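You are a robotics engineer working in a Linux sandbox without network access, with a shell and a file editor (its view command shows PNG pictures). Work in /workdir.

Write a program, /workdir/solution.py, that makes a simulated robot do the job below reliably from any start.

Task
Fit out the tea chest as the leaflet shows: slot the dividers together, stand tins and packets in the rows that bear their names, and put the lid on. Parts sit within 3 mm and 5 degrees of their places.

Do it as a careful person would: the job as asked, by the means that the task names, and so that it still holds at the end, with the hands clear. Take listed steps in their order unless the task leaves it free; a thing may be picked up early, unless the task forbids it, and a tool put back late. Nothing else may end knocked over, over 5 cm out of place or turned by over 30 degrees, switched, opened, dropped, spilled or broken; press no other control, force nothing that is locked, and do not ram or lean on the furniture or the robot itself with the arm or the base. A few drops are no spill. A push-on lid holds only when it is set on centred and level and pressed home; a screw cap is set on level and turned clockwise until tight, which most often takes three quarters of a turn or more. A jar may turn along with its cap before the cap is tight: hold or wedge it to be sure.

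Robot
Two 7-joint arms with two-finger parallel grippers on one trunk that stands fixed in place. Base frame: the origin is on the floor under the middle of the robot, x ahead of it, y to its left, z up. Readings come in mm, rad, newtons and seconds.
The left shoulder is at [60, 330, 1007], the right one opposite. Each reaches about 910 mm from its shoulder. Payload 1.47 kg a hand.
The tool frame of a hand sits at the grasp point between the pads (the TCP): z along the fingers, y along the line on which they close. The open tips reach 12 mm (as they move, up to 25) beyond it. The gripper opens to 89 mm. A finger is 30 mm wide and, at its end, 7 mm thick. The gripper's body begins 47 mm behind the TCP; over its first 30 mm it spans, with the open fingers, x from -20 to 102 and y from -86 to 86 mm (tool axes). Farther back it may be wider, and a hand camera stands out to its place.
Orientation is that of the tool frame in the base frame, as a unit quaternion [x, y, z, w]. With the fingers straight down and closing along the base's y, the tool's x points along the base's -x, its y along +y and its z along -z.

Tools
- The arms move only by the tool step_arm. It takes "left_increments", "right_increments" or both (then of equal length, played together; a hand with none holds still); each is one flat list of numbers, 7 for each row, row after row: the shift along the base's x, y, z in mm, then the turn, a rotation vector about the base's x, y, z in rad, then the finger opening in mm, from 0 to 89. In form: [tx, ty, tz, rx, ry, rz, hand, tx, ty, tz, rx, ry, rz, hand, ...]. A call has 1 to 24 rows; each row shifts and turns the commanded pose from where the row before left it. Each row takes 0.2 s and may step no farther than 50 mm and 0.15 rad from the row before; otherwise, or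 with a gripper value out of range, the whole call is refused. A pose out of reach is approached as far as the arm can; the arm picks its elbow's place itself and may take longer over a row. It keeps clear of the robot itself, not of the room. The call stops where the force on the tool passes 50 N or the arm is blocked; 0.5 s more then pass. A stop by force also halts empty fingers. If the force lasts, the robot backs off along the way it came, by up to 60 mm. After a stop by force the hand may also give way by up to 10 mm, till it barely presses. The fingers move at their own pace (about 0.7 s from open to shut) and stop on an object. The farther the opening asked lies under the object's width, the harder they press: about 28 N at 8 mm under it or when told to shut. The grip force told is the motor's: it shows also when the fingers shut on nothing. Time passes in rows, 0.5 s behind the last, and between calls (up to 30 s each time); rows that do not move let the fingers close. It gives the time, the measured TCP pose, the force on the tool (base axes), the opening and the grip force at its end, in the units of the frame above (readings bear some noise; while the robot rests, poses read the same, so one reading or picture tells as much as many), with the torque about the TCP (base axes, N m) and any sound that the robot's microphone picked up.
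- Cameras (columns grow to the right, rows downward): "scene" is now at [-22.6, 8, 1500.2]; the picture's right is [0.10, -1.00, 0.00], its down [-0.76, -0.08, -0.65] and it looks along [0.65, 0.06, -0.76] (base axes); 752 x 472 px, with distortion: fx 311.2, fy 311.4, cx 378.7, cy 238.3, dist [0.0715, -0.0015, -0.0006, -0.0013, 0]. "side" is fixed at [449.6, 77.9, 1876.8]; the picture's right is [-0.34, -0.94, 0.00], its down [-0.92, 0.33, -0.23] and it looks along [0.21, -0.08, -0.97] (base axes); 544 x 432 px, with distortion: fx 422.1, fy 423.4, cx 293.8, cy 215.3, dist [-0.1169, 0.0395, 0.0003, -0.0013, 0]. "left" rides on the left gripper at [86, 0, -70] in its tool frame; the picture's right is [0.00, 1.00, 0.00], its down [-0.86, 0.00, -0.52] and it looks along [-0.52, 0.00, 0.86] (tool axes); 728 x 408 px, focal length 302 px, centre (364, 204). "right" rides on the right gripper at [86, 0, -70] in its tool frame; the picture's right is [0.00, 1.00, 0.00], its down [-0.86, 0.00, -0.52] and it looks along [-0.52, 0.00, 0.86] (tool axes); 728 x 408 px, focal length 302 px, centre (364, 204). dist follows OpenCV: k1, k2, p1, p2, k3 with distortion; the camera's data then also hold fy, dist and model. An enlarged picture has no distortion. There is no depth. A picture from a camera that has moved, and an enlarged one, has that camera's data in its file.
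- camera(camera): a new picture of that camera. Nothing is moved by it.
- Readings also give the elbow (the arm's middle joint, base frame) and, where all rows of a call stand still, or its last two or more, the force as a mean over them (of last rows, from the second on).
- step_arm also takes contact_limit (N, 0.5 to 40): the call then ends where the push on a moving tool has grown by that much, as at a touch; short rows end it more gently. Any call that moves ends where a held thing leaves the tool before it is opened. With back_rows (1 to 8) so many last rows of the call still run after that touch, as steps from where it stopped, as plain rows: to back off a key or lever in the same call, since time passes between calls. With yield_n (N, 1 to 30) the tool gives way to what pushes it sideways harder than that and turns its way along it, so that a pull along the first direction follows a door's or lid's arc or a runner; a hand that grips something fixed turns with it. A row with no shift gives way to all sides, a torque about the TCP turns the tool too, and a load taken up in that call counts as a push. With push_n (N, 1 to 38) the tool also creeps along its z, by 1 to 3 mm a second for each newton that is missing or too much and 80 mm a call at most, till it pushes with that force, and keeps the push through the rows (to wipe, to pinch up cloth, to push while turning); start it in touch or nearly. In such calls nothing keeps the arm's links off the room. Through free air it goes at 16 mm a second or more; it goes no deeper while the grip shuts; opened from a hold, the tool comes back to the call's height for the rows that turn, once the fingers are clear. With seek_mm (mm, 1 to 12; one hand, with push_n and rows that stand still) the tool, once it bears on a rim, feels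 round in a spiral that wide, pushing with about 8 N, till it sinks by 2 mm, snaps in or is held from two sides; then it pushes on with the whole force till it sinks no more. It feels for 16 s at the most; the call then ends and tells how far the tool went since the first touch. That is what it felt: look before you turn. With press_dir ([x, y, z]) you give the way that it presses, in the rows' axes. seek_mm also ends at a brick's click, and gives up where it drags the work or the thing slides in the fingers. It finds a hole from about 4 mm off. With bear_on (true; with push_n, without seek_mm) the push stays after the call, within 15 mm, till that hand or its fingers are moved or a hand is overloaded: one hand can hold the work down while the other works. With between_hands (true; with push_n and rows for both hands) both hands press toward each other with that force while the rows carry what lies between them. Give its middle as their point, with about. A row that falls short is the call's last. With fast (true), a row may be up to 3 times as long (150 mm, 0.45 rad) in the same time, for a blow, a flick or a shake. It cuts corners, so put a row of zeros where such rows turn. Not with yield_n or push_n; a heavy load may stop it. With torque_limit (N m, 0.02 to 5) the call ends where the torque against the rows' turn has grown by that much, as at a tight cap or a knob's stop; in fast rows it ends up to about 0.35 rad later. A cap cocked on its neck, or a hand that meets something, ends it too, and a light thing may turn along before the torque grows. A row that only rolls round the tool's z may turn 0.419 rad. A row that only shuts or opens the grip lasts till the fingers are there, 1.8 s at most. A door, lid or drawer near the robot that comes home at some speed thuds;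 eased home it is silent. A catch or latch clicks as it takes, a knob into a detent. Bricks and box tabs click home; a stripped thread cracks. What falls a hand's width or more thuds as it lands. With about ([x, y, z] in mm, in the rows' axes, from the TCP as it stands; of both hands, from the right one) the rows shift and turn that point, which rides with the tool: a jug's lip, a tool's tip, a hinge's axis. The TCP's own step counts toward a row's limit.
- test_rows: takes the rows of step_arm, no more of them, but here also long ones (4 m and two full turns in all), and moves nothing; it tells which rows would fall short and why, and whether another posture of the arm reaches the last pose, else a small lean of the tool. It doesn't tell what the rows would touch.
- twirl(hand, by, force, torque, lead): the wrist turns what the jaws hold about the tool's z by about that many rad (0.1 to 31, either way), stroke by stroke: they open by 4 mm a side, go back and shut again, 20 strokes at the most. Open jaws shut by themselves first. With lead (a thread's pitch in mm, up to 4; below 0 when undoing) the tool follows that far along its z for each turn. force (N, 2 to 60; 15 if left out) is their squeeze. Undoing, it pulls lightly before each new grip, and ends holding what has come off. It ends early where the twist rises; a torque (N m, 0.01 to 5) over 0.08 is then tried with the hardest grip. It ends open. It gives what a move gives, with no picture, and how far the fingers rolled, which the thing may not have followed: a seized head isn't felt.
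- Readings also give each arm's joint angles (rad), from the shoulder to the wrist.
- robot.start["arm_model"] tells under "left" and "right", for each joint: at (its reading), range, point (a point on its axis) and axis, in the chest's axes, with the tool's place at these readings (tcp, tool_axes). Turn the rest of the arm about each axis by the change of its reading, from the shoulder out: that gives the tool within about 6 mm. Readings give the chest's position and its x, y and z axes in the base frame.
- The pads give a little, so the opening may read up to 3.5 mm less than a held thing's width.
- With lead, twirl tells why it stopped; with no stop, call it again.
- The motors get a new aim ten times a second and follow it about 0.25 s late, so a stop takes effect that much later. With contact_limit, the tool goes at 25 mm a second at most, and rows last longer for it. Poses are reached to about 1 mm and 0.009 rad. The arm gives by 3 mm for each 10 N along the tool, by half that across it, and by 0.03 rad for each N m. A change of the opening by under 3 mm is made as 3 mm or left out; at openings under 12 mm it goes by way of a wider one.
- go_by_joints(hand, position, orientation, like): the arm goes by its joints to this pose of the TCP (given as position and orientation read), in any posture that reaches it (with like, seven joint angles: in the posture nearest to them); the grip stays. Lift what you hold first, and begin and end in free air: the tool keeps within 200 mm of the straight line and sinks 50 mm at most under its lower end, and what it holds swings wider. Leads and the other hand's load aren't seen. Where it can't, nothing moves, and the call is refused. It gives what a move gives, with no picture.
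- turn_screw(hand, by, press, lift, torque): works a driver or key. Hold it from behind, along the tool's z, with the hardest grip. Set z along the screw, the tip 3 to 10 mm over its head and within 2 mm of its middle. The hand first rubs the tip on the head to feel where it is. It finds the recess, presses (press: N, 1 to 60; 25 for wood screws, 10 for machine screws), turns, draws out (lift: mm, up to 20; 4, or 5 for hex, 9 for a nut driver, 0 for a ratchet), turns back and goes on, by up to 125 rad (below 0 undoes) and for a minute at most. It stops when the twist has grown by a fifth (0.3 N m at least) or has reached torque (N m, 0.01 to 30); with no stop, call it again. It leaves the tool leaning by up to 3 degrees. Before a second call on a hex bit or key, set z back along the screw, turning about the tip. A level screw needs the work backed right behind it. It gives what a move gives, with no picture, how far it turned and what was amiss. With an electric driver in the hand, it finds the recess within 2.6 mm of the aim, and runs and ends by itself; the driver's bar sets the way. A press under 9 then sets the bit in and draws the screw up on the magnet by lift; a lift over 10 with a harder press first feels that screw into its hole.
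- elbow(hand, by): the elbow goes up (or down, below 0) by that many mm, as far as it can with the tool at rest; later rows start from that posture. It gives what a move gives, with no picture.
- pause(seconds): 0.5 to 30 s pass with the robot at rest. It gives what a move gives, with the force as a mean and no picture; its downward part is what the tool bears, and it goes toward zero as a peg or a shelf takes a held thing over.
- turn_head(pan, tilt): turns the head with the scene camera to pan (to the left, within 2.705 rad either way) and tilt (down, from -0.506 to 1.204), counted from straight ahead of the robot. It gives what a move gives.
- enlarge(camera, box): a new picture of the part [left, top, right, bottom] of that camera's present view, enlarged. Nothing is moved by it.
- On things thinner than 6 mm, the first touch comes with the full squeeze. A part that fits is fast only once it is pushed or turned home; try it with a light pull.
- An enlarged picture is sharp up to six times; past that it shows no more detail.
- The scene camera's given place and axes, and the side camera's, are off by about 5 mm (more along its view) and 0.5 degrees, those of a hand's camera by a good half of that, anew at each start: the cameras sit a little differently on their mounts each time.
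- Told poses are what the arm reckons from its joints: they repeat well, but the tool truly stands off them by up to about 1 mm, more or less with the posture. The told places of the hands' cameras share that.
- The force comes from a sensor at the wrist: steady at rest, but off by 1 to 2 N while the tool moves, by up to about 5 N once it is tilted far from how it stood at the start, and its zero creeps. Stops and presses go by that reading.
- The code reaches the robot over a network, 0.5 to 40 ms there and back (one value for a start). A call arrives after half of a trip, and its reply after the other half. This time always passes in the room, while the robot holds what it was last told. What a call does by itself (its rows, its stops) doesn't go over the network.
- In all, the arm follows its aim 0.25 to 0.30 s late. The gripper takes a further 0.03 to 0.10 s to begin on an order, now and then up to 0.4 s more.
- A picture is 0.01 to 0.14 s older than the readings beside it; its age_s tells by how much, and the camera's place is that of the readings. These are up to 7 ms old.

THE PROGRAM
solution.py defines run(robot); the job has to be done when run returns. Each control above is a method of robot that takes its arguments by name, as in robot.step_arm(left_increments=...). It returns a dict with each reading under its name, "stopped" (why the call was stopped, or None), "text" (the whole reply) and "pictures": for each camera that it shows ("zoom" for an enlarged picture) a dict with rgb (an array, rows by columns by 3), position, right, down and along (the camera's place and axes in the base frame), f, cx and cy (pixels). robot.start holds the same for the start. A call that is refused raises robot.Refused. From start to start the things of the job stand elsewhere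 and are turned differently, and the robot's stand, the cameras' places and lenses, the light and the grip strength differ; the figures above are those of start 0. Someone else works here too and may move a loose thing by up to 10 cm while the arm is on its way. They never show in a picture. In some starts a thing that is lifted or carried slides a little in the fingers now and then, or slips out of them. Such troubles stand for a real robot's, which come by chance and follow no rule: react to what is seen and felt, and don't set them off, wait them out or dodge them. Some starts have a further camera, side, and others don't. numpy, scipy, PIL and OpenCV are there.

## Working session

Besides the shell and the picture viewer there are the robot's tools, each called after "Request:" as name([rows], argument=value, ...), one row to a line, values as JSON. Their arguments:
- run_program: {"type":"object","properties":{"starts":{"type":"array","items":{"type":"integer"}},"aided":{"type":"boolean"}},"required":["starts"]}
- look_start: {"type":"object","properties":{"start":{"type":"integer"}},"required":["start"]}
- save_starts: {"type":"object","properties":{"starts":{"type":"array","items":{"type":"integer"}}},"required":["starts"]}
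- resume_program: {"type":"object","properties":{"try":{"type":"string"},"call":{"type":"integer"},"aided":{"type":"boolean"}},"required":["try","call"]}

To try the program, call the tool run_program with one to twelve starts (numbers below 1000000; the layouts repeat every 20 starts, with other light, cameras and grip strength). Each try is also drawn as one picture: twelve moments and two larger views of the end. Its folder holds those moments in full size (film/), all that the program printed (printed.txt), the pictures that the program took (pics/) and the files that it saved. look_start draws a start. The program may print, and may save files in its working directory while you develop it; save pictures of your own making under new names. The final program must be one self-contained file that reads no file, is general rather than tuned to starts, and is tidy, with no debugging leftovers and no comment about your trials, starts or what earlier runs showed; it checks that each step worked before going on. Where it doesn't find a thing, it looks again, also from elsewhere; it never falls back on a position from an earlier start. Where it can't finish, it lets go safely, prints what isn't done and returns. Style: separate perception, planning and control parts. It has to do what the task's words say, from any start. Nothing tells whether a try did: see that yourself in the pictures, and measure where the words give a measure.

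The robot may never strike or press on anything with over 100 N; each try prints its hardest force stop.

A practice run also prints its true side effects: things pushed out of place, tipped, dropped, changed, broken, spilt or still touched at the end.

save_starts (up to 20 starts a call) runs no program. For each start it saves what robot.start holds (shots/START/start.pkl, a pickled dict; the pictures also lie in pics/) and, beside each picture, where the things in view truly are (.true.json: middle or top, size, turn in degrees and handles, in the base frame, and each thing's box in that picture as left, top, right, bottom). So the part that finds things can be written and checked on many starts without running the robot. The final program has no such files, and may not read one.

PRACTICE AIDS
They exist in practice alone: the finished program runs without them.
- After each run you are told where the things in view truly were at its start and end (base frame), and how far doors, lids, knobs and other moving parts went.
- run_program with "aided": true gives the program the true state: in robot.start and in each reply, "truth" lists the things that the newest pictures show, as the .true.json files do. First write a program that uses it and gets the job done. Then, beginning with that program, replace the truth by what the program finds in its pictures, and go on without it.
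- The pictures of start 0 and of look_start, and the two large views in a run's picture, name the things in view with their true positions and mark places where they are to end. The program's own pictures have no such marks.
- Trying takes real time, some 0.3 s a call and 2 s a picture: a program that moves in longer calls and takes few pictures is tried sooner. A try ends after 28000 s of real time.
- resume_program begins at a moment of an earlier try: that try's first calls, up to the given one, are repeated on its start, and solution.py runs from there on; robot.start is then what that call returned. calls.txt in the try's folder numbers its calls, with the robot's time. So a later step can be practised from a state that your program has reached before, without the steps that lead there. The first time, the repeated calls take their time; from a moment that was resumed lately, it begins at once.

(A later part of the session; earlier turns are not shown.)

```bash
cd /workdir && ls && wc -l src/* dev/* && cat src/00_head.py src/10_geometry.py src/20_shapes.py
```

```text
dev
pics
runs
shots
solution.py
src
start0
v
   11 src/00_head.py
   84 src/10_geometry.py
  231 src/20_shapes.py
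  285 src/30_vision.py
  272 src/40_world.py
   60 dev/base.py
    3 dev/cal006.pkl
   45 dev/core.py
   30 dev/e1.py
   30 dev/e2.py
   65 dev/e3.py
   76 dev/e4.py
   24 dev/logs.py
   23 dev/m1.py
   74 dev/m2.py
    8 dev/mont.py
   20 dev/reach.py
   25 dev/shim.py
   19 dev/t1.py
   22 dev/t2.py
   28 dev/t3.py
   20 dev/t4.py
 1455 total
"""Fit out the tea chest: two long and three short dividers, twelve tins and packets, the lid.

Parts of this file: geometry, shapes, perception, planning, control, and the job itself.
Lengths are in mm, forces in N, angles in rad unless a name or a comment says degrees.
"""
import itertools

import cv2
import numpy as np
from scipy.spatial.transform import Rotation


# ======================================================================================
# Geometry
# ======================================================================================

X, Y, Z = np.eye(3)
DEG = np.pi / 180


def unit(v):
    v = np.asarray(v, float)
    return v / np.maximum(np.linalg.norm(v, axis=-1, keepdims=True), 1e-12)


def length(v):
    return float(np.linalg.norm(v))


def turn(vector):
    """The rotation matrix (or matrices) of a rotation vector (or vectors)."""
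    return Rotation.from_rotvec(vector).as_matrix()


def turn_of(matrix):
    return Rotation.from_matrix(matrix).as_rotvec()


def angle(a, b):
    return float(np.arccos(np.clip(unit(a) @ unit(b), -1, 1)))


def heading(v):
    return float(np.arctan2(v[1], v[0]))


class Pose:
    """A place p and axes R (as columns). Calling it maps own points to outer ones."""

    def __init__(self, p=(0, 0, 0), R=None):
        self.p = np.array(p, float)
        self.R = np.eye(3) if R is None else np.array(R, float)

    def __call__(self, points):
        return np.asarray(points, float) @ self.R.T + self.p

    def __matmul__(self, other):
        return Pose(self(other.p), self.R @ other.R)

    def __add__(self, shift):
        return Pose(self.p + shift, self.R)

    def inverse(self):
        return Pose(-self.p @ self.R, self.R.T)

    def local(self, points):
        return (np.asarray(points, float) - self.p) @ self.R

    def turned(self, vector, about=None):
        """Turned by a rotation vector in outer axes, about a point (else its own place)."""
        about = self.p if about is None else about
        R = turn(vector)
        return Pose(about + R @ (self.p - about), R @ self.R)

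    def turn_to(self, other):
        return turn_of(other.R @ self.R.T)

    def toward(self, other, share):
        return self.turned(share * self.turn_to(other)) + share * (other.p - self.p)

    x = property(lambda self: self.R[:, 0])
    y = property(lambda self: self.R[:, 1])
    z = property(lambda self: self.R[:, 2])


def level_pose(p, yaw=0.0):
    return Pose(p, turn(yaw * Z))


def axes_from(z, x):
    """Axes with this z, and x as near as can be to the given one."""
    z = unit(z)
    y = unit(np.cross(z, x))
    return np.column_stack([np.cross(y, z), y, z])


# ======================================================================================
# Shapes: the parts of the kit and the robot's own body
# ======================================================================================

# Colours as (hue in degrees, hue tolerance, least saturation).
COLOURS = {"blue": (222, 24, 0.25), "green": (115, 45, 0.28),
           "yellow": (46, 11, 0.70), "red": (0, 11, 0.58),
           "pale wood": (35, 9, 0.30), "red wood": (18, 9, 0.45)}

CELL = 66.0                     # pitch of the chest's cells
FLOOR = 8.0                     # heights over the chest's underside
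LEDGE = 15.0
RIM = 34.0
INNER = (96.0, 129.0)           # half sizes of the chest's inside
OUTER = (112.0, 145.0)          # half sizes of its base, and of the lid
STRIP = (-99.0, 27.0)           # the rows' colour strips on the front wall: x, half length
ROWS = CELL * np.array([1.5, 0.5, -0.5, -1.5])
KNOB = (70.0, 13.5)             # the head of the lid's knob: height over the lid's foot, radius


def block(x, y, z):
    """A box as its low and high corner. Each side is a range, or a half size."""
    spans = [sorted(s) if np.ndim(s) else (-s, s) for s in (x, y, z)]
    return np.array(spans, float).T


def rectangle(hx, hy, cx=0.0, cy=0.0):
    return np.array([(-hx, -hy), (hx, -hy), (hx, hy), (-hx, hy)]) + (cx, cy)


def circle(radius, corners=36):
    angles = np.arange(corners) * 2 * np.pi / corners
    return radius / np.cos(np.pi / corners) * np.column_stack([np.cos(angles), np.sin(angles)])


def outward(outline):
    """The outward normals of the sides of an anticlockwise outline."""
    sides = unit(np.roll(outline, -1, 0) - outline)
    return np.column_stack([sides[:, 1], -sides[:, 0], np.zeros(len(sides))])


def loop(outline, z, face=None, side=1):
    """Edges round an outline at height z, between its sides and a level face.

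    An edge is (start, end, normal, other normal, seen only as a silhouette).
    """
    corners = np.column_stack([outline, np.full(len(outline), z)])
    return [(a, b, side * n if side else face, side * n if face is None else face, False)
            for a, b, n in zip(corners, np.roll(corners, -1, 0), outward(outline))]


def uprights(outline, low, high, smooth=False):
    normals = outward(outline)
    return [(np.array([*c, low]), np.array([*c, high]), n, m, smooth)
            for c, n, m in zip(outline, normals, np.roll(normals, 1, 0))]


def prism(outline, half):
    return loop(outline, half, Z) + loop(outline, -half, -Z) + uprights(outline, -half, half)


def box_surface(box, spacing, share=1.0):
    """Points on the faces of a box, and their normals."""
    middle, half = box.mean(0), (box[1] - box[0]) / 2
    ticks = [np.linspace(-share * h, share * h, int(np.ceil(2 * h / spacing)) + 1) for h in half]
    faces = [(middle + point, side * np.eye(3)[k]) for k in range(3) for side in (-1, 1)
             for point in itertools.product(*ticks[:k], [side * half[k]], *ticks[k + 1:])]
    return tuple(map(np.array, zip(*faces)))


class Shape:
    """A kind of part: points along its edges, solid blocks and, maybe, a coloured skin."""

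    def __init__(self, name, half, edges, blocks=None, colour=None, is_round=False):
        self.name, self.half, self.colour, self.is_round = name, np.array(half), colour, is_round
        self.blocks = np.array([block(*half)] if blocks is None else blocks)
        self.convex = blocks is None
        self.radius = length(self.half)
        self.corners = np.array(list(itertools.product(
            *zip(self.blocks[:, 0].min(0), self.blocks[:, 1].max(0)))))
        rows = []
        for start, end, normal, other, smooth in edges:
            size = length(end - start)
            count = max(1, round(size / (10 if smooth else np.clip(size / 35, 2.5, 6.0))))
            rows += [(start + (end - start) * (i + 0.5) / count, unit(end - start),
                      normal, other, smooth) for i in range(count)]
        rows = [rows[i] for i in np.random.default_rng(0).permutation(len(rows))]
        self.points, self.along, self.normal, self.other, self.smooth = map(np.array, zip(*rows))
        if is_round:
            ring = np.column_stack([unit(circle(1, 12)), np.zeros(12)])
            self.skin = np.concatenate([ring * 23 + h * half[2] * Z for h in (-0.3, 0.45, 0.75)]
                                       + [ring * r + half[2] * Z for r in (11, 17)])
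            self.skin_normal = np.concatenate([ring] * 3 + [np.tile(Z, (24, 1))])
        elif colour:
            self.skin, self.skin_normal = box_surface(block(*half), 16, 0.75)


def make_chest():
    ix, iy = INNER
    edges = (loop(rectangle(ix, iy), RIM, Z, -1) + loop(rectangle(ix, iy), FLOOR, None, -1)
             + loop(rectangle(ix + 6, iy + 6), RIM, Z) + loop(rectangle(ix + 8, iy + 8), RIM - 2, Z)
             + loop(rectangle(ix + 8, iy + 8), LEDGE) + loop(rectangle(*OUTER), LEDGE, Z)
             + loop(rectangle(*OUTER), 0) + uprights(rectangle(*OUTER), 0, LEDGE))
    blocks = [block(*OUTER, (0, FLOOR))]
    for side in (-1, 1):
        for width, top in ((6, RIM), (8, RIM - 2), (16, LEDGE)):
            blocks += [block((side * ix, side * (ix + width)), iy + width, (0, top)),
                       block(ix + width, (side * iy, side * (iy + width)), (0, top))]
        for x in (-39, -27, 27, 39):
            edges += loop(rectangle(1, 2, x, side * (iy - 2)), RIM, Z, 0)
    for y in ROWS:
        edges += loop(rectangle(3, STRIP[1], STRIP[0], y), RIM, Z, 0)
    return Shape("chest", (*OUTER, RIM), edges, blocks)


def make_lid():
    ox, oy = OUTER
    top, wall = 49.5, 7.0
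    edges = (loop(rectangle(ox, oy), top, Z) + loop(rectangle(ox - wall, oy - wall), top, Z, -1)
             + loop(rectangle(ox, oy), 0) + loop(rectangle(ox - wall, oy - wall), 0, None, -1)
             + uprights(rectangle(ox, oy), 0, top))
    blocks = [block(KNOB[1], KNOB[1], (KNOB[0] - 5, KNOB[0] + 5))]
    for side in (-1, 1):
        blocks += [block((side * (ox - wall), side * ox), oy, (0, top)),
                   block(ox, (side * (oy - wall), side * oy), (0, top))]
    return Shape("lid", (ox, oy, top), edges, blocks)


def make_divider(name, colour, half_length, slots, slot_side, flare):
    """A board along x, 6 thick and 28 high, slotted half way from its upper or lower side."""
    half_slot, half_height = 3.4, 14.0
    outline = [(-half_length, half_height), (-half_length, -half_height)]
    for x in slots:
        notch = [(half_slot + flare, -half_height), (half_slot, 2 * flare - half_height)]
        notch = notch[:2 if flare else 1] + [(half_slot, 0)]
        outline += [(x - u, v) for u, v in notch] + [(x + u, v) for u, v in notch[::-1]]
    outline += [(half_length, -half_height), (half_length, half_height)]
    stand = turn(-slot_side * np.pi / 2 * X)
    edges = [(*(stand @ v for v in edge[:4]), False) for edge in prism(np.array(outline), 3.0)]
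    ends = [-half_length, *(x + s * half_slot for x in slots for s in (-1, 1)), half_length]
    blocks = [block(half_length, 3, (0, -slot_side * half_height))]
    blocks += [block(span, 3, half_height) for span in zip(ends[::2], ends[1::2])]
    return Shape(name, (half_length, 3.0, half_height), edges, blocks, colour)


def band(outline, half_height):
    """The edges of the printed band near the foot of a tin or packet."""
    return loop(outline, -0.64 * half_height) + loop(outline, -0.44 * half_height)


def make_tin(name, colour, height):
    top, rim, body = height / 2, circle(23.4), circle(23.0)
    edges = (loop(rim, top - 0.5, Z) + loop(circle(19.9), top, Z, 0) + loop(rim, 0.7 - top, -Z)
             + uprights(body, -top, top, smooth=True) + band(body, top))
    return Shape(name, (23.5, 23.5, top), edges, colour=colour, is_round=True)


def make_packet(name, colour):
    edges = prism(rectangle(21.7, 21.7), 24.7) + band(rectangle(22, 22), 25)
    return Shape(name, (22.0, 22.0, 25.0), edges, colour=colour)


CHEST = make_chest()
LID = make_lid()
LONG = make_divider("long divider", "pale wood", 128.5, (-CELL, 0, CELL), 1, 1.6)
SHORT = make_divider("short divider", "red wood", 95.2, (-CELL / 2, CELL / 2), -1, 0)
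HOLDER = Shape("holder", (7.0, 9.6, 5.0), prism(rectangle(7, 9.6), 5),
               [block(7, (3.6, 9.6), 5), block(7, (-9.6, -3.6), 5)])
GOODS = (make_tin("milk tin", "blue", 48), make_tin("cocoa tin", "green", 52),
         make_packet("tea packet", "yellow"), make_packet("sugar packet", "red"))
DIVIDERS = (LONG, SHORT)
KIT = {LID: 1, LONG: 2, SHORT: 3, **dict.fromkeys(GOODS, 3)}


class Thing:
    """A part and where it is."""

    def __init__(self, shape, pose):
        self.shape, self.pose = shape, pose

    @property
    def solid(self):
        return self.pose, self.shape.blocks

    @property
    def corners(self):
        return self.pose(self.shape.corners)

    def distance(self, points):
        """From each point to the thing; below zero inside it."""
        local, blocks = self.pose.local(points), self.shape.blocks
        if self.shape.is_round:
            local = np.column_stack([np.hypot(*local.T[:2]), 0 * local[:, 1], local[:, 2]])
        out = np.maximum(blocks[:, None, 0] - local, local - blocks[:, None, 1])
        return (np.linalg.norm(np.maximum(out, 0), axis=2) + np.minimum(out.max(2), 0)).min(0)


SIDES = {"left": 1, "right": -1}
SHOULDER = {side: np.array([60.0, 330.0 * sign, 1007.0]) for side, sign in SIDES.items()}
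EYE = Pose((86.4, 0.0, -70.4), axes_from((-0.518, 0, 0.855), Y))    # hand camera, tool frame


def fingertip(opening):
    """How far the finger tips reach beyond the TCP."""
    return float(np.sqrt(55.0 ** 2 - (opening / 2 - 8.6) ** 2) - 29.9)


def hand_blocks(opening):
    """Fingers, gripper body, camera and wrist, in the tool frame."""
    tip, gap = fingertip(opening), opening / 2
    blocks = [block(20, 58 + 0.63 * gap, (-77, -47)), block(42, 64, (-250, -77)),
              block((70, 104), 20, (-104, -56)), block((-72, 80), 25, (-175, -104))]
    for side in (-1, 1):
        blocks += [block(15, (side * gap, side * (gap + 7)), (tip - 38, tip)),
                   block(9, (side * gap, side * (gap + 13)), (tip - 38, tip - 8)),
                   block(18, (side * (gap + 2), side * (gap + 24)), (-47, tip - 32)),
                   block(18, (side * (gap + 2), side * (gap + 42)), (-47, tip - 48))]
    return np.array(blocks)


def arm_solids(side, tool, opening, elbow):
    """The hand and, roughly, the links of an arm as solids."""
    flange = tool((0, 0, -247))
    wrist = flange + 76 * unit(np.cross(tool.z, np.cross(SHOULDER[side] - flange, tool.z)))
    solids = [(tool, hand_blocks(opening))]
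    for a, b, width in ((SHOULDER[side], elbow, 75), (elbow, wrist, 80), (wrist, flange, 55)):
        link = Pose((a + b) / 2, axes_from(b - a, np.cross(b - a, Z) + 1e-3 * Y))
        solids.append((link, block(width, width, length(b - a) / 2 + 45)[None]))
    return solids
```

```bash
cd /workdir && cat src/30_vision.py
```

```text
# ======================================================================================
# Perception I: fitting shapes to pictures
# ======================================================================================

ORIENTATIONS = 12               # bins for the direction of an edge in a picture


def ray_entry(eye, rays, solids, shrink=0.0):
    """For each ray, the multiple of it at which it first enters one of the solids."""
    first = np.full(len(rays), np.inf)
    directions = unit(rays)
    for pose, blocks in solids:
        low, high = blocks[:, 0].min(0), blocks[:, 1].max(0)
        to_middle = pose((low + high) / 2) - eye
        aside = to_middle @ to_middle - np.maximum(directions @ to_middle, 0) ** 2
        near = np.flatnonzero(aside < length(high - low) ** 2 / 4)
        if not len(near):
            continue
        origin, slope = pose.local(eye), 1 / (rays[near] @ pose.R + 1e-12)
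        enter, leave = -np.inf, np.inf
        for k in range(3):
            a = np.outer(blocks[:, 0, k] + shrink - origin[k], slope[:, k])
            b = np.outer(blocks[:, 1, k] - shrink - origin[k], slope[:, k])
            enter, leave = np.maximum(enter, np.minimum(a, b)), np.minimum(leave, np.maximum(a, b))
        enter = np.where((enter < leave) & (enter > 0), enter, np.inf).min(0)
        first[near] = np.minimum(first[near], enter)
    return first


class Slack:
    """An unknown small motion, shift then turn, with the spread (mm, degrees) it may have."""

    def __init__(self, shift, turning):
        self.sigma = np.r_[np.broadcast_to(shift, 3), np.broadcast_to(turning, 3) * DEG] + 1e-6
        self.value = np.zeros(6)


class Guess(Slack):
    """A thing's pose as a motion from a prior pose, along the given axes (else the base's)."""

    def __init__(self, thing, shift, turning, axes=None, about=None):
        super().__init__(shift, turning)
        self.thing, self.prior = thing, thing.pose
        self.axes = np.eye(3) if axes is None else axes
        self.about = thing.pose.p if about is None else about

    def poses(self, values):
        R = turn(values[:, 3:] @ self.axes.T)
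        p = self.about + R @ (self.prior.p - self.about) + values[:, :3] @ self.axes.T
        return p, R @ self.prior.R

    def apply(self):
        p, R = self.poses(self.value[None])
        self.thing.pose = Pose(p[0], R[0])


class View:
    """A picture with its camera. The mount corrects the camera, the slack this picture alone."""

    def __init__(self, picture, mount, robot_solids):
        self.rgb = np.ascontiguousarray(picture["rgb"], np.uint8)
        self.size = np.array(self.rgb.shape[1::-1])
        self.f, self.centre = picture["f"], np.array([picture["cx"], picture["cy"]])
        axes = np.column_stack([picture["right"], picture["down"], picture["along"]])
        self.told = Pose(picture["position"], Rotation.from_matrix(axes).as_matrix())
        self.mount, self.slack, self.robot_solids = mount, Slack(0, 0), robot_solids
        self.image = cv2.GaussianBlur(self.rgb.astype(np.float32), (0, 0), 0.7)
        self._distances, self._masks = None, {}

    @property
    def pose(self):
        motion = self.mount.value + self.slack.value
        return self.told @ Pose(motion[:3], turn(motion[3:]))

    def move_to(self, pose):
        motion = self.told.inverse() @ pose
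        self.slack.value = np.r_[motion.p, turn_of(motion.R)] - self.mount.value

    def pixels(self, seen):
        return self.centre + self.f * seen[..., :2] / np.maximum(seen[..., 2:], 1e-3)

    def project(self, points):
        return self.pixels(self.pose.local(points))

    def rays(self, pixels):
        flat = (np.asarray(pixels, float) - self.centre) / self.f
        return np.concatenate([flat, np.ones_like(flat[..., :1])], -1) @ self.pose.R.T

    def on_plane(self, pixels, z):
        eye, rays = self.pose.p, self.rays(pixels)
        return eye + rays * ((z - eye[2]) / rays[..., 2:])

    def inside(self, pixels, margin=4):
        return ((pixels > margin) & (pixels < self.size - margin)).all(-1)

    def sample(self, image, pixels):
        at = (pixels - 0.5).astype(np.float32)
        return cv2.remap(image, at[..., 0], at[..., 1], cv2.INTER_LINEAR,
                         borderMode=cv2.BORDER_REPLICATE)

    def mask(self, colour):
        if colour not in self._masks:
            hsv = cv2.cvtColor(self.image / 255, cv2.COLOR_RGB2HSV)
            hue, tolerance, saturation = COLOURS[colour]
            self._masks[colour] = ((abs((hsv[..., 0] - hue + 180) % 360 - 180) < tolerance)
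                                   & (hsv[..., 1] > saturation) & (hsv[..., 2] > 0.08))
        return self._masks[colour]

    @property
    def distances(self):
        """For each direction, each pixel's distance to the nearest edge that runs that way."""
        if self._distances is None:
            smooth = cv2.GaussianBlur(self.image, (0, 0), 0.7)
            gain = 1 / (0.5 + smooth.mean(2, keepdims=True) / 200)
            gx, gy = (cv2.Sobel(smooth, -1, *d) * gain for d in ((1, 0), (0, 1)))
            xx, yy, xy = ((a * b).sum(2) for a, b in ((gx, gx), (gy, gy), (gx, gy)))
            across, strength = 0.5 * np.arctan2(2 * xy, xx - yy), np.sqrt(xx + yy)
            least = max(26.0, 2.6 * float(np.median(strength)))
            edges = cv2.Canny((strength * np.cos(across)).astype(np.int16),
                              (strength * np.sin(across)).astype(np.int16),
                              least, 1.7 * least, L2gradient=True) > 0
            bins = (across + np.pi / 2) * ORIENTATIONS / np.pi
            gap = [abs((bins - k + ORIENTATIONS / 2) % ORIENTATIONS - ORIENTATIONS / 2)
                   for k in range(ORIENTATIONS)]
            self._distances = np.array([
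                cv2.distanceTransform(np.uint8(~(edges & (g < 1.1))), cv2.DIST_L2, 3) for g in gap])
        return self._distances

    def depth_map(self, solids, step=4):
        """The depth at which each pixel meets the robot or one of these solids."""
        grid = np.stack(np.meshgrid(*(np.arange(step / 2, n + step, step) for n in self.size)), -1)
        depth = ray_entry(self.pose.p, self.rays(grid.reshape(-1, 2)), solids + self.robot_solids)
        return depth.reshape(grid.shape[:2]).repeat(step, 0).repeat(step, 1)

    def edge_offsets(self, pixels, normals, window):
        """How far along each normal the nearest strong edge lies, and its strength."""
        steps = np.arange(-np.ceil(window.max()) - 1, np.ceil(window.max()) + 1.01, 0.5)
        across = pixels[:, None] + steps[:, None] * normals[:, None]
        tangents = normals[:, None, ::-1] * (-1, 1)
        profile = sum(self.sample(self.image, across + k * tangents) for k in (-1.5, 0, 1.5)) / 3
        slope = np.linalg.norm(profile[:, 2:] - profile[:, :-2], axis=2)
        before, here, after, steps = slope[:, :-2], slope[:, 1:-1], slope[:, 2:], steps[2:-2]
        peak = (here > before) & (here >= after) & (abs(steps) <= window[:, None])
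        merit = peak * here * np.exp(-0.5 * (steps / (0.6 * window[:, None])) ** 2)
        best = np.arange(len(pixels)), merit.argmax(1)
        bend = np.minimum(before[best] - 2 * here[best] + after[best], -1e-6)
        offsets = steps[best[1]] + 0.25 * (before[best] - after[best]) / bend
        return np.where(peak[best], offsets, 0), peak[best] * here[best]


def facing(shape, eyes, count=None):
    """Which edge points show from eyes given in the shape's frame."""
    points = shape.points[:count]
    first, second = (eyes @ n.T > (points * n).sum(1)
                     for n in (shape.normal[:count], shape.other[:count]))
    return np.where(shape.smooth[:count], first != second, first | second)


def agreement(view, depth, shape, p, R, tolerance, count=300):
    """For poses p, R: how well the edges, and the colour, match; and how many points show."""
    camera = view.pose
    R, p = np.float32(camera.R.T @ R), np.float32(camera.local(p))
    eyes = -np.einsum("ni,nij->nj", p, R)

    def look_up(points, shown):
        seen = np.float32(points) @ R.transpose(0, 2, 1) + p[:, None]
        pixels = view.pixels(seen)
        shown = shown & view.inside(pixels) & (seen[..., 2] > 20)
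        u, v = (np.where(shown, pixels[..., k], 0).astype(int) for k in (0, 1))
        return seen, u, v, shown & (depth[v, u] > seen[..., 2] - 3)

    seen, u, v, shown = look_up(shape.points[:count], facing(shape, eyes, count))
    along = np.float32(shape.along[:count]) @ R.transpose(0, 2, 1)
    du, dv = (along[..., k] * seen[..., 2] - seen[..., k] * along[..., 2] for k in (0, 1))
    bins = np.rint(np.arctan2(dv, du) * (ORIENTATIONS / np.pi)).astype(int) % ORIENTATIONS
    reach = np.maximum(tolerance * view.f / np.maximum(seen[..., 2], 20), 1.5) + 0.7
    match = np.clip(1.3 * (1 - view.distances[bins, v, u] / reach), 0, 1)
    sums = [(match * shown).sum(1), shown.sum(1), np.zeros(len(p)), np.zeros(len(p))]
    if shape.colour:
        front = eyes @ shape.skin_normal.T > (shape.skin * shape.skin_normal).sum(1) + 30
        _, u, v, shown = look_up(shape.skin, front)
        sums[2:] = (view.mask(shape.colour)[v, u] & shown).sum(1), shown.sum(1)
    return np.array(sums, float)


class Scorer:
    """Rates poses of a shape against some views, with other things in the way."""

    def __init__(self, views, shape, others):
        self.views, self.shape = views, shape
        self.depths = [view.depth_map([thing.solid for thing in others]) for view in views]

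    def sums(self, p, R, tolerance, count=300):
        return np.concatenate([
            sum(agreement(view, depth, self.shape, p[i:i + 1000], R[i:i + 1000], tolerance, count)
                for view, depth in zip(self.views, self.depths))
            for i in range(0, len(p), 1000)], 1)

    def __call__(self, p, R, tolerance, count=300):
        edges, shown, colour, skin = self.sums(p, R, tolerance, count)
        score = edges / (shown + 0.1 * min(count, len(self.shape.points)))
        return (score + colour / (skin + 4)) / 2 if self.shape.colour else score

    def of(self, pose, tolerance=1.0):
        return float(self(pose.p[None], pose.R[None], tolerance, 900)[0])


def search(scorer, guess, starts=None, draws=1200, keep=12):
    """Set a guess to the best pose within about twice its spread, from coarse to fine."""
    random = np.random.default_rng(1)
    reach = max(guess.sigma[:3].max(), guess.sigma[3:].max() * guess.thing.shape.radius * 0.6)
    best, share = np.zeros((1, 6)) if starts is None else starts, 1.0
    while True:
        tolerance = max(1.0, 0.6 * share * reach)
        values = best[random.integers(len(best), size=draws)]
        values = np.concatenate([best, values + share * guess.sigma * random.normal(size=(draws, 6))])
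        score = scorer(*guess.poses(values), min(tolerance, 5.0))
        score -= 0.004 * ((values / guess.sigma) ** 2).sum(1)
        best = values[np.argsort(-score)[:keep]]
        if share * reach < 0.5:
            break
        share, draws = share * 0.55, max(300, draws // 2)
    guess.value = best[0]
    guess.apply()


def edge_residuals(view, thing, others, window):
    """Edge points of a thing, their slopes (pixels per mm), offsets (pixels) and weights."""
    shape, pose, camera = thing.shape, thing.pose, view.pose
    points = pose(shape.points)
    seen = camera.local(points)
    use = facing(shape, pose.local(camera.p)) & view.inside(view.pixels(seen)) & (seen[:, 2] > 20)
    solids = [t.solid for t in others if t is not thing or not shape.convex] + view.robot_solids
    use[use] = ray_entry(camera.p, points[use] - camera.p, solids, shrink=0.3) > 1
    if not use.any():
        return None
    points, seen, along = points[use], seen[use], shape.along[use] @ pose.R.T @ camera.R
    across = np.cross(seen, along)
    across /= np.maximum(np.linalg.norm(across[:, :2], axis=1, keepdims=True), 1e-9)
    scale = view.f / seen[:, 2]
    offsets, strength = view.edge_offsets(view.pixels(seen), across[:, :2],
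                                          np.clip(window * scale, 1.6, 12))
    noise = np.hypot(0.25, 0.15 * scale)
    weights = np.clip(strength / 10 - 0.2, 0, 1) / (3 * noise) ** 2
    return points, across @ camera.R.T * scale[:, None], offsets, weights, noise + window * scale / 8


def fit(views, guesses, things, mounts=(), windows=(1.5, 1.2, 0.9, 0.7, 0.6)):
    """Refine the guesses, the views' slack and these camera mounts on the pictures' edges."""
    unknowns = [*guesses, *mounts, *(view.slack for view in views)]
    columns = {id(u): slice(6 * i, 6 * i + 6) for i, u in enumerate(unknowns)}
    sigma = np.concatenate([u.sigma for u in unknowns])

    def motion(slopes, points, centre, axes):
        return np.hstack([slopes @ axes, np.cross(points - centre, slopes) @ axes])

    for window in windows:
        rows = []
        for view, guess in itertools.product(views, guesses):
            found = edge_residuals(view, guess.thing, things, window)
            if found is None:
                continue
            points, slopes = found[:2]
            jacobian = np.zeros((len(points), len(sigma)))
            pivot = guess.about + guess.axes @ guess.value[:3]
            jacobian[:, columns[id(guess)]] = motion(slopes, points, pivot, guess.axes)
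            for unknown in (view.slack, view.mount):
                if id(unknown) in columns:
                    jacobian[:, columns[id(unknown)]] = -motion(slopes, points, view.pose.p, view.pose.R)
            rows.append((jacobian * sigma, *found[2:]))
        if not rows:
            return
        jacobian, offsets, weights, usual = map(np.concatenate, zip(*rows))
        so_far = np.concatenate([u.value for u in unknowns]) / sigma
        step = np.zeros(len(sigma))
        for _ in range(4):
            robust = weights / (1 + ((offsets - jacobian @ step) / usual) ** 2)
            weighted = jacobian.T * robust
            step = np.linalg.solve(weighted @ jacobian + np.eye(len(sigma)), weighted @ offsets - so_far)
        for unknown in unknowns:
            unknown.value = unknown.value + (step * sigma)[columns[id(unknown)]]
        for guess in guesses:
            guess.apply()
```

```bash
cd /workdir && cat src/40_world.py
```

```text
# ======================================================================================
# Perception II: finding the parts and keeping track of them
# ======================================================================================

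SEEN = 0.42                     # the least score at which a thing counts as seen


def attitude_set(shape, any_way_up):
    """Ways a shape may rest, before any turn about the vertical."""
    quarters = (0, 1, 2, 3) if any_way_up and shape is not LID else (0,)
    return [turn(k * np.pi / 2 * X) for k in quarters if not (shape in GOODS and k == 3)]


def rest_height(shape, attitude):
    return -(shape.corners @ attitude[2]).min()


def line_candidates(view, shape, floors, any_way_up):
    """Poses that lay an upper edge of the shape along a straight line of the picture."""
    found = []
    grey = cv2.cvtColor(view.rgb, cv2.COLOR_RGB2GRAY)
    lines = cv2.createLineSegmentDetector().detect(grey)[0]
    lines = np.zeros((0, 2, 2)) if lines is None else lines.reshape(-1, 2, 2) + 0.5
    for attitude, floor in itertools.product(attitude_set(shape, any_way_up), floors):
        half = abs(attitude) @ shape.half
        z = floor + rest_height(shape, attitude)
        for a, b in view.on_plane(lines, z + half[2]):
            size, along = length(b - a), unit(b - a)
            for k in (0, 1):
                if not 45 < size < 2 * half[k] + 8:
                    continue
                R = turn((heading(along) - k * np.pi / 2) * Z) @ attitude
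                play = max(half[k] - size / 2, 0)
                for slide in np.linspace(-play, play, int(play / 3) + 2):
                    for side in (-1, 1):
                        p = (a + b) / 2 + slide * along + side * half[1 - k] * np.cross(Z, along)
                        found.append(((p[0], p[1], z), R))
    return found


def colour_candidates(view, shape, floors, any_way_up, known):
    """Poses that put the shape on patches of its colour which no known thing explains."""
    width, height = view.size
    taken = np.isfinite(view.depth_map([t.solid for t in known if t.shape in GOODS]))
    free = np.float32(view.mask(shape.colour) & ~taken[:height, :width])
    scale = view.f / length(view.on_plane(view.size / 2, floors[0]) - view.pose.p)
    step = max(2, int(6 * scale))
    dense = cv2.blur(free, (5 * step, 5 * step))[::step, ::step]
    pixels = np.argwhere(dense > 0.4)[:, ::-1] * step + 0.5
    found = []
    for attitude in attitude_set(shape, any_way_up):
        standing = abs(attitude[2, 2]) > 0.5
        yaws = range(0, (1 if shape.is_round else 90) if standing else 360, 18 if standing else 30)
        turns = [turn(yaw * DEG * Z) @ attitude for yaw in yaws]
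        for floor in floors:
            found += itertools.product(view.on_plane(pixels, floor + rest_height(shape, attitude)), turns)
    return found


def best_apart(p, R, scores, count, apart):
    """The best poses, no two of them nearer than a distance unless turned otherwise."""
    chosen = []
    for i in np.argsort(-scores)[:60 * count]:
        if all(length(p[i] - p[k]) > apart or R[i][:, 2] @ R[k][:, 2] < 0.7 for k in chosen):
            chosen.append(i)
    return [Pose(p[i], R[i]) for i in chosen[:count]]


def find_chest(view):
    """The chest, from the four colour strips in a line on its front wall; or None."""
    strips = []
    for colour in (shape.colour for shape in GOODS):
        count, labels = cv2.connectedComponents(np.uint8(view.mask(colour)))
        for label in range(1, count):
            pixels = np.argwhere(labels == label)[:, ::-1] + 0.5
            if len(pixels) >= 12:
                thin, wide = np.sqrt(np.linalg.eigvalsh(np.cov(pixels.T)) + 0.05)
                if wide > 3 * thin and wide > 3:
                    strips.append((colour, pixels.mean(0), wide * np.sqrt(12)))
    best, best_score = None, SEEN
    for (colour, a, size), (other, b, _) in itertools.permutations(strips, 2):
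        if colour == other or not 0.9 < length(b - a) / size < 1.7:
            continue
        for apart in (2, 3):
            for _, c, _ in strips:
                if length(a + apart * (b - a) - c) < 0.2 * size:
                    chest, score = chest_at_strips(view, a, c, apart)
                    if score > best_score:
                        best, best_score = chest, score
    return best


def chest_at_strips(view, first, later, apart):
    """The best chest for two strips that lie so many rows apart, and its score."""
    eye = view.pose.p
    a, b = view.on_plane(np.array([first, later]), eye[2] - 1) - eye
    a, b = eye + np.array([a, b]) * apart * CELL / length(b - a)
    R = turn((heading(a - b) - np.pi / 2) * Z)
    scorer, results = Scorer([view], CHEST, []), []
    for row in ROWS[:len(ROWS) - apart]:
        chest = Thing(CHEST, Pose(a - R @ (STRIP[0], row, RIM), R))
        guess = Guess(chest, (2, 2, 12), (0, 0, 1), axes_from(a - eye, X))
        guess.sigma[3:] = 0.5 * DEG
        search(scorer, guess, draws=300)
        results.append((chest, scorer.of(chest.pose)))
    chest, score = max(results, key=lambda result: result[1])
    return Thing(CHEST, level_pose(chest.pose.p, heading(chest.pose.x))), score


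def read_word(view, thing):
    """Turn a tin's or packet's frame about its axis so that the word on top runs along -y."""
    top = thing.pose @ Pose(thing.shape.half[2] * Z)
    ticks = np.linspace(18, -18, 73)
    x, y = np.meshgrid(ticks, ticks, indexing="ij")
    pixels = view.project(top(np.stack([x, y, 0 * x], -1)))
    if not view.inside(pixels).all() or angle(top.z, view.pose.p - top.p) > 60 * DEG:
        return
    face = view.sample(view.image, pixels)
    ink = np.linalg.norm(face - np.median(face, (0, 1)), axis=2) * (np.hypot(x, y) < 17.5)
    word = np.zeros((60, 260), np.uint8)
    cv2.putText(word, thing.shape.name.split()[0].upper(), (8, 50), cv2.FONT_HERSHEY_SIMPLEX, 1.8, 255, 8)
    left, upper, width, height = cv2.boundingRect(word)
    word = word[upper:upper + height, left:left + width]
    inked = np.argwhere(ink > 0.5 * np.percentile(ink, 97)) - 36.0
    spread, directions = np.linalg.eigh(inked.T @ inked / len(inked))
    if spread[1] < 3 * spread[0]:
        return
    size = np.clip(np.rint(np.sqrt(spread[::-1]) * (3.5, 3.3)), 4, 72).astype(int)
    word = np.float32(cv2.resize(word, tuple(size), interpolation=cv2.INTER_AREA))
    slant = np.degrees(np.arctan2(*directions[:, 1]))
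    matches = {}
    for degrees in (slant + half + fine for half in (0, 180) for fine in range(-6, 7, 2)):
        upright = cv2.warpAffine(np.float32(ink), cv2.getRotationMatrix2D((36, 36), degrees, 1), (73, 73))
        matches[degrees] = cv2.matchTemplate(upright, word, cv2.TM_CCOEFF_NORMED).max()
    degrees = max(matches, key=matches.get)
    if not thing.shape.is_round:
        degrees = 90 * round(degrees / 90)
    thing.pose = thing.pose.turned(-degrees * DEG * thing.pose.z)


class World:
    """What is known of the chest and the parts round it."""

    def __init__(self, chest):
        self.chest, self.things, self.rows = chest, [chest], None
        self.table = chest.pose.p[2]

    def besides(self, thing):
        return [other for other in self.things if other is not thing]

    def of_kind(self, shape):
        return [thing for thing in self.things if thing.shape is shape]

    def missing(self):
        return [shape for shape, count in KIT.items() for _ in range(count - len(self.of_kind(shape)))]

    def in_chest(self, thing):
        return bool((abs(self.chest.pose.local(thing.pose.p)[:2]) < OUTER).all())

    def score(self, views, thing):
        return Scorer(views, thing.shape, self.besides(thing)).of(thing.pose)

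    def shows(self, views, thing):
        """The share of a thing's edge points that these views can show, summed over them."""
        scorer = Scorer(views, thing.shape, self.besides(thing))
        return scorer.sums(thing.pose.p[None], thing.pose.R[None], 1.0)[1, 0] / min(300, len(thing.shape.points))

    def calibrate(self, views):
        """Place the chest and correct the cameras' mounts, from views that all show the chest."""
        used = []
        for view in views:
            seen = Thing(CHEST, self.chest.pose)
            guess, scorer = Guess(seen, 11, (0, 0, 1.2)), Scorer([view], CHEST, [])
            search(scorer, guess, draws=3000)
            fit([view], [guess], [seen])
            if scorer.of(seen.pose) > SEEN:
                view.move_to(self.chest.pose @ seen.pose.inverse() @ view.pose)
                view.slack.sigma = Slack(0.35, 0.03).sigma
                used.append(view)
        mounts = list({id(view.mount): view.mount for view in used}.values())
        fit(used, [Guess(self.chest, 20, (0, 0, 3))], [self.chest], mounts, (1.5, 1.5, 1.2, 1, 0.8, 0.6, 0.6))
        self.table = self.chest.pose.p[2]
        return used

    def read_rows(self, view):
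        """Which goods each row is marked for."""
        along = np.linspace(-0.8, 0.8, 9) * STRIP[1]
        pixels = view.project(self.chest.pose([[(STRIP[0], y + d, RIM) for d in along] for y in ROWS]))
        share = {shape: view.sample(np.float32(view.mask(shape.colour)), pixels).mean(1) for shape in GOODS}
        self.rows = max(itertools.permutations(GOODS),
                        key=lambda order: sum(share[shape][i] for i, shape in enumerate(order)))

    def resting_guess(self, thing, shift, turning):
        """A guess for a thing that is not held: level things only slide and turn."""
        if thing.pose.z[2] > np.cos(1 * DEG):
            return Guess(thing, (shift, shift, 0.3), (0, 0, 0 if thing.shape.is_round else turning))
        return self.free_guess(thing, shift, turning)

    @staticmethod
    def free_guess(thing, shift, turning):
        own = (3 * turning if thing.shape in DIVIDERS else turning, turning,
               0 if thing.shape.is_round else turning)
        return Guess(thing, shift, own, thing.pose.R)

    def track(self, views, guess, anchored=False):
        """Find a thing near its known pose; where it is not seen the pose stays as it was.

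        Anchored, the chest is fitted along with it, so the two agree closely.
        """
        thing = guess.thing
        scorer = Scorer(views, thing.shape, self.besides(thing))
        search(scorer, guess, draws=1500 if thing.shape in DIVIDERS else 600)
        before = self.chest.pose
        guesses = [guess]
        if anchored and thing is not self.chest:
            guesses.append(Guess(self.chest, (1, 1, 0.5), (0, 0, 0.2)))
        fit(views, guesses, self.things + [thing] * (thing not in self.things))
        score = scorer.of(thing.pose)
        if score < SEEN:
            thing.pose, self.chest.pose = guess.prior, before
        return score

    def track_chest(self, views, carried=None, shift=2.0):
        """Follow the chest, and with it what stands in it."""
        before = self.chest.pose
        inside = [t for t in self.things if t is not carried and t.shape in KIT and self.in_chest(t)]
        score = self.track(views, Guess(self.chest, (shift, shift, 0.6), (0, 0, shift / 4)))
        for thing in inside:
            thing.pose = self.chest.pose @ before.inverse() @ thing.pose
        return score

    def overlaps(self, thing):
        points = thing.pose(thing.shape.points[:150] * 0.9)
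        return any((other.distance(points) < -1).mean() > 0.08 or
                   (thing.distance(other.pose(other.shape.points[:300])) < -1).mean() > 0.08
                   for other in self.besides(thing) if other.shape is not HOLDER)

    def candidates(self, views, shape, any_way_up, count):
        """Likely poses of a shape anywhere in these views, best first."""
        floors = [self.table]
        if any_way_up:
            floors += [self.table + 18, self.table + RIM + 2] + [self.table + 52] * (shape not in DIVIDERS)
        found = []
        for view in views:
            found += (colour_candidates(view, shape, floors, any_way_up, self.things) if shape in GOODS
                      else line_candidates(view, shape, floors, any_way_up))
        if not found:
            return []
        p, R = map(np.array, zip(*found))
        scores = Scorer(views, shape, self.things)(p, R, 4.0, 120)
        return best_apart(p, R, scores, count, 14 if shape in DIVIDERS else 22)

    def find_standing(self, views, shape):
        """Add the missing things of a kind that stand upright on the table."""
        wanted = self.missing().count(shape)
        rated = []
        for pose in self.candidates(views, shape, False, 2 * wanted + 3) if wanted else []:
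            thing = Thing(shape, pose)
            guess = self.resting_guess(thing, 3.5, 7 if shape in GOODS else 0.8)
            guess.sigma[2] = 1e-6
            rated.append((self.track(views, guess), thing))
        for score, thing in sorted(rated, key=lambda pair: -pair[0]):
            if score > SEEN + 0.05 and shape in self.missing() and not self.overlaps(thing):
                self.things.append(thing)

    def add_holders(self):
        """The blocks between which the dividers stand at first."""
        for thing in [t for t in self.things if t.shape in DIVIDERS and not self.in_chest(t)]:
            x = thing.shape.half[0] - 27
            self.things += [Thing(HOLDER, thing.pose @ Pose((side * x, 0, -9))) for side in (-1, 1)]
```

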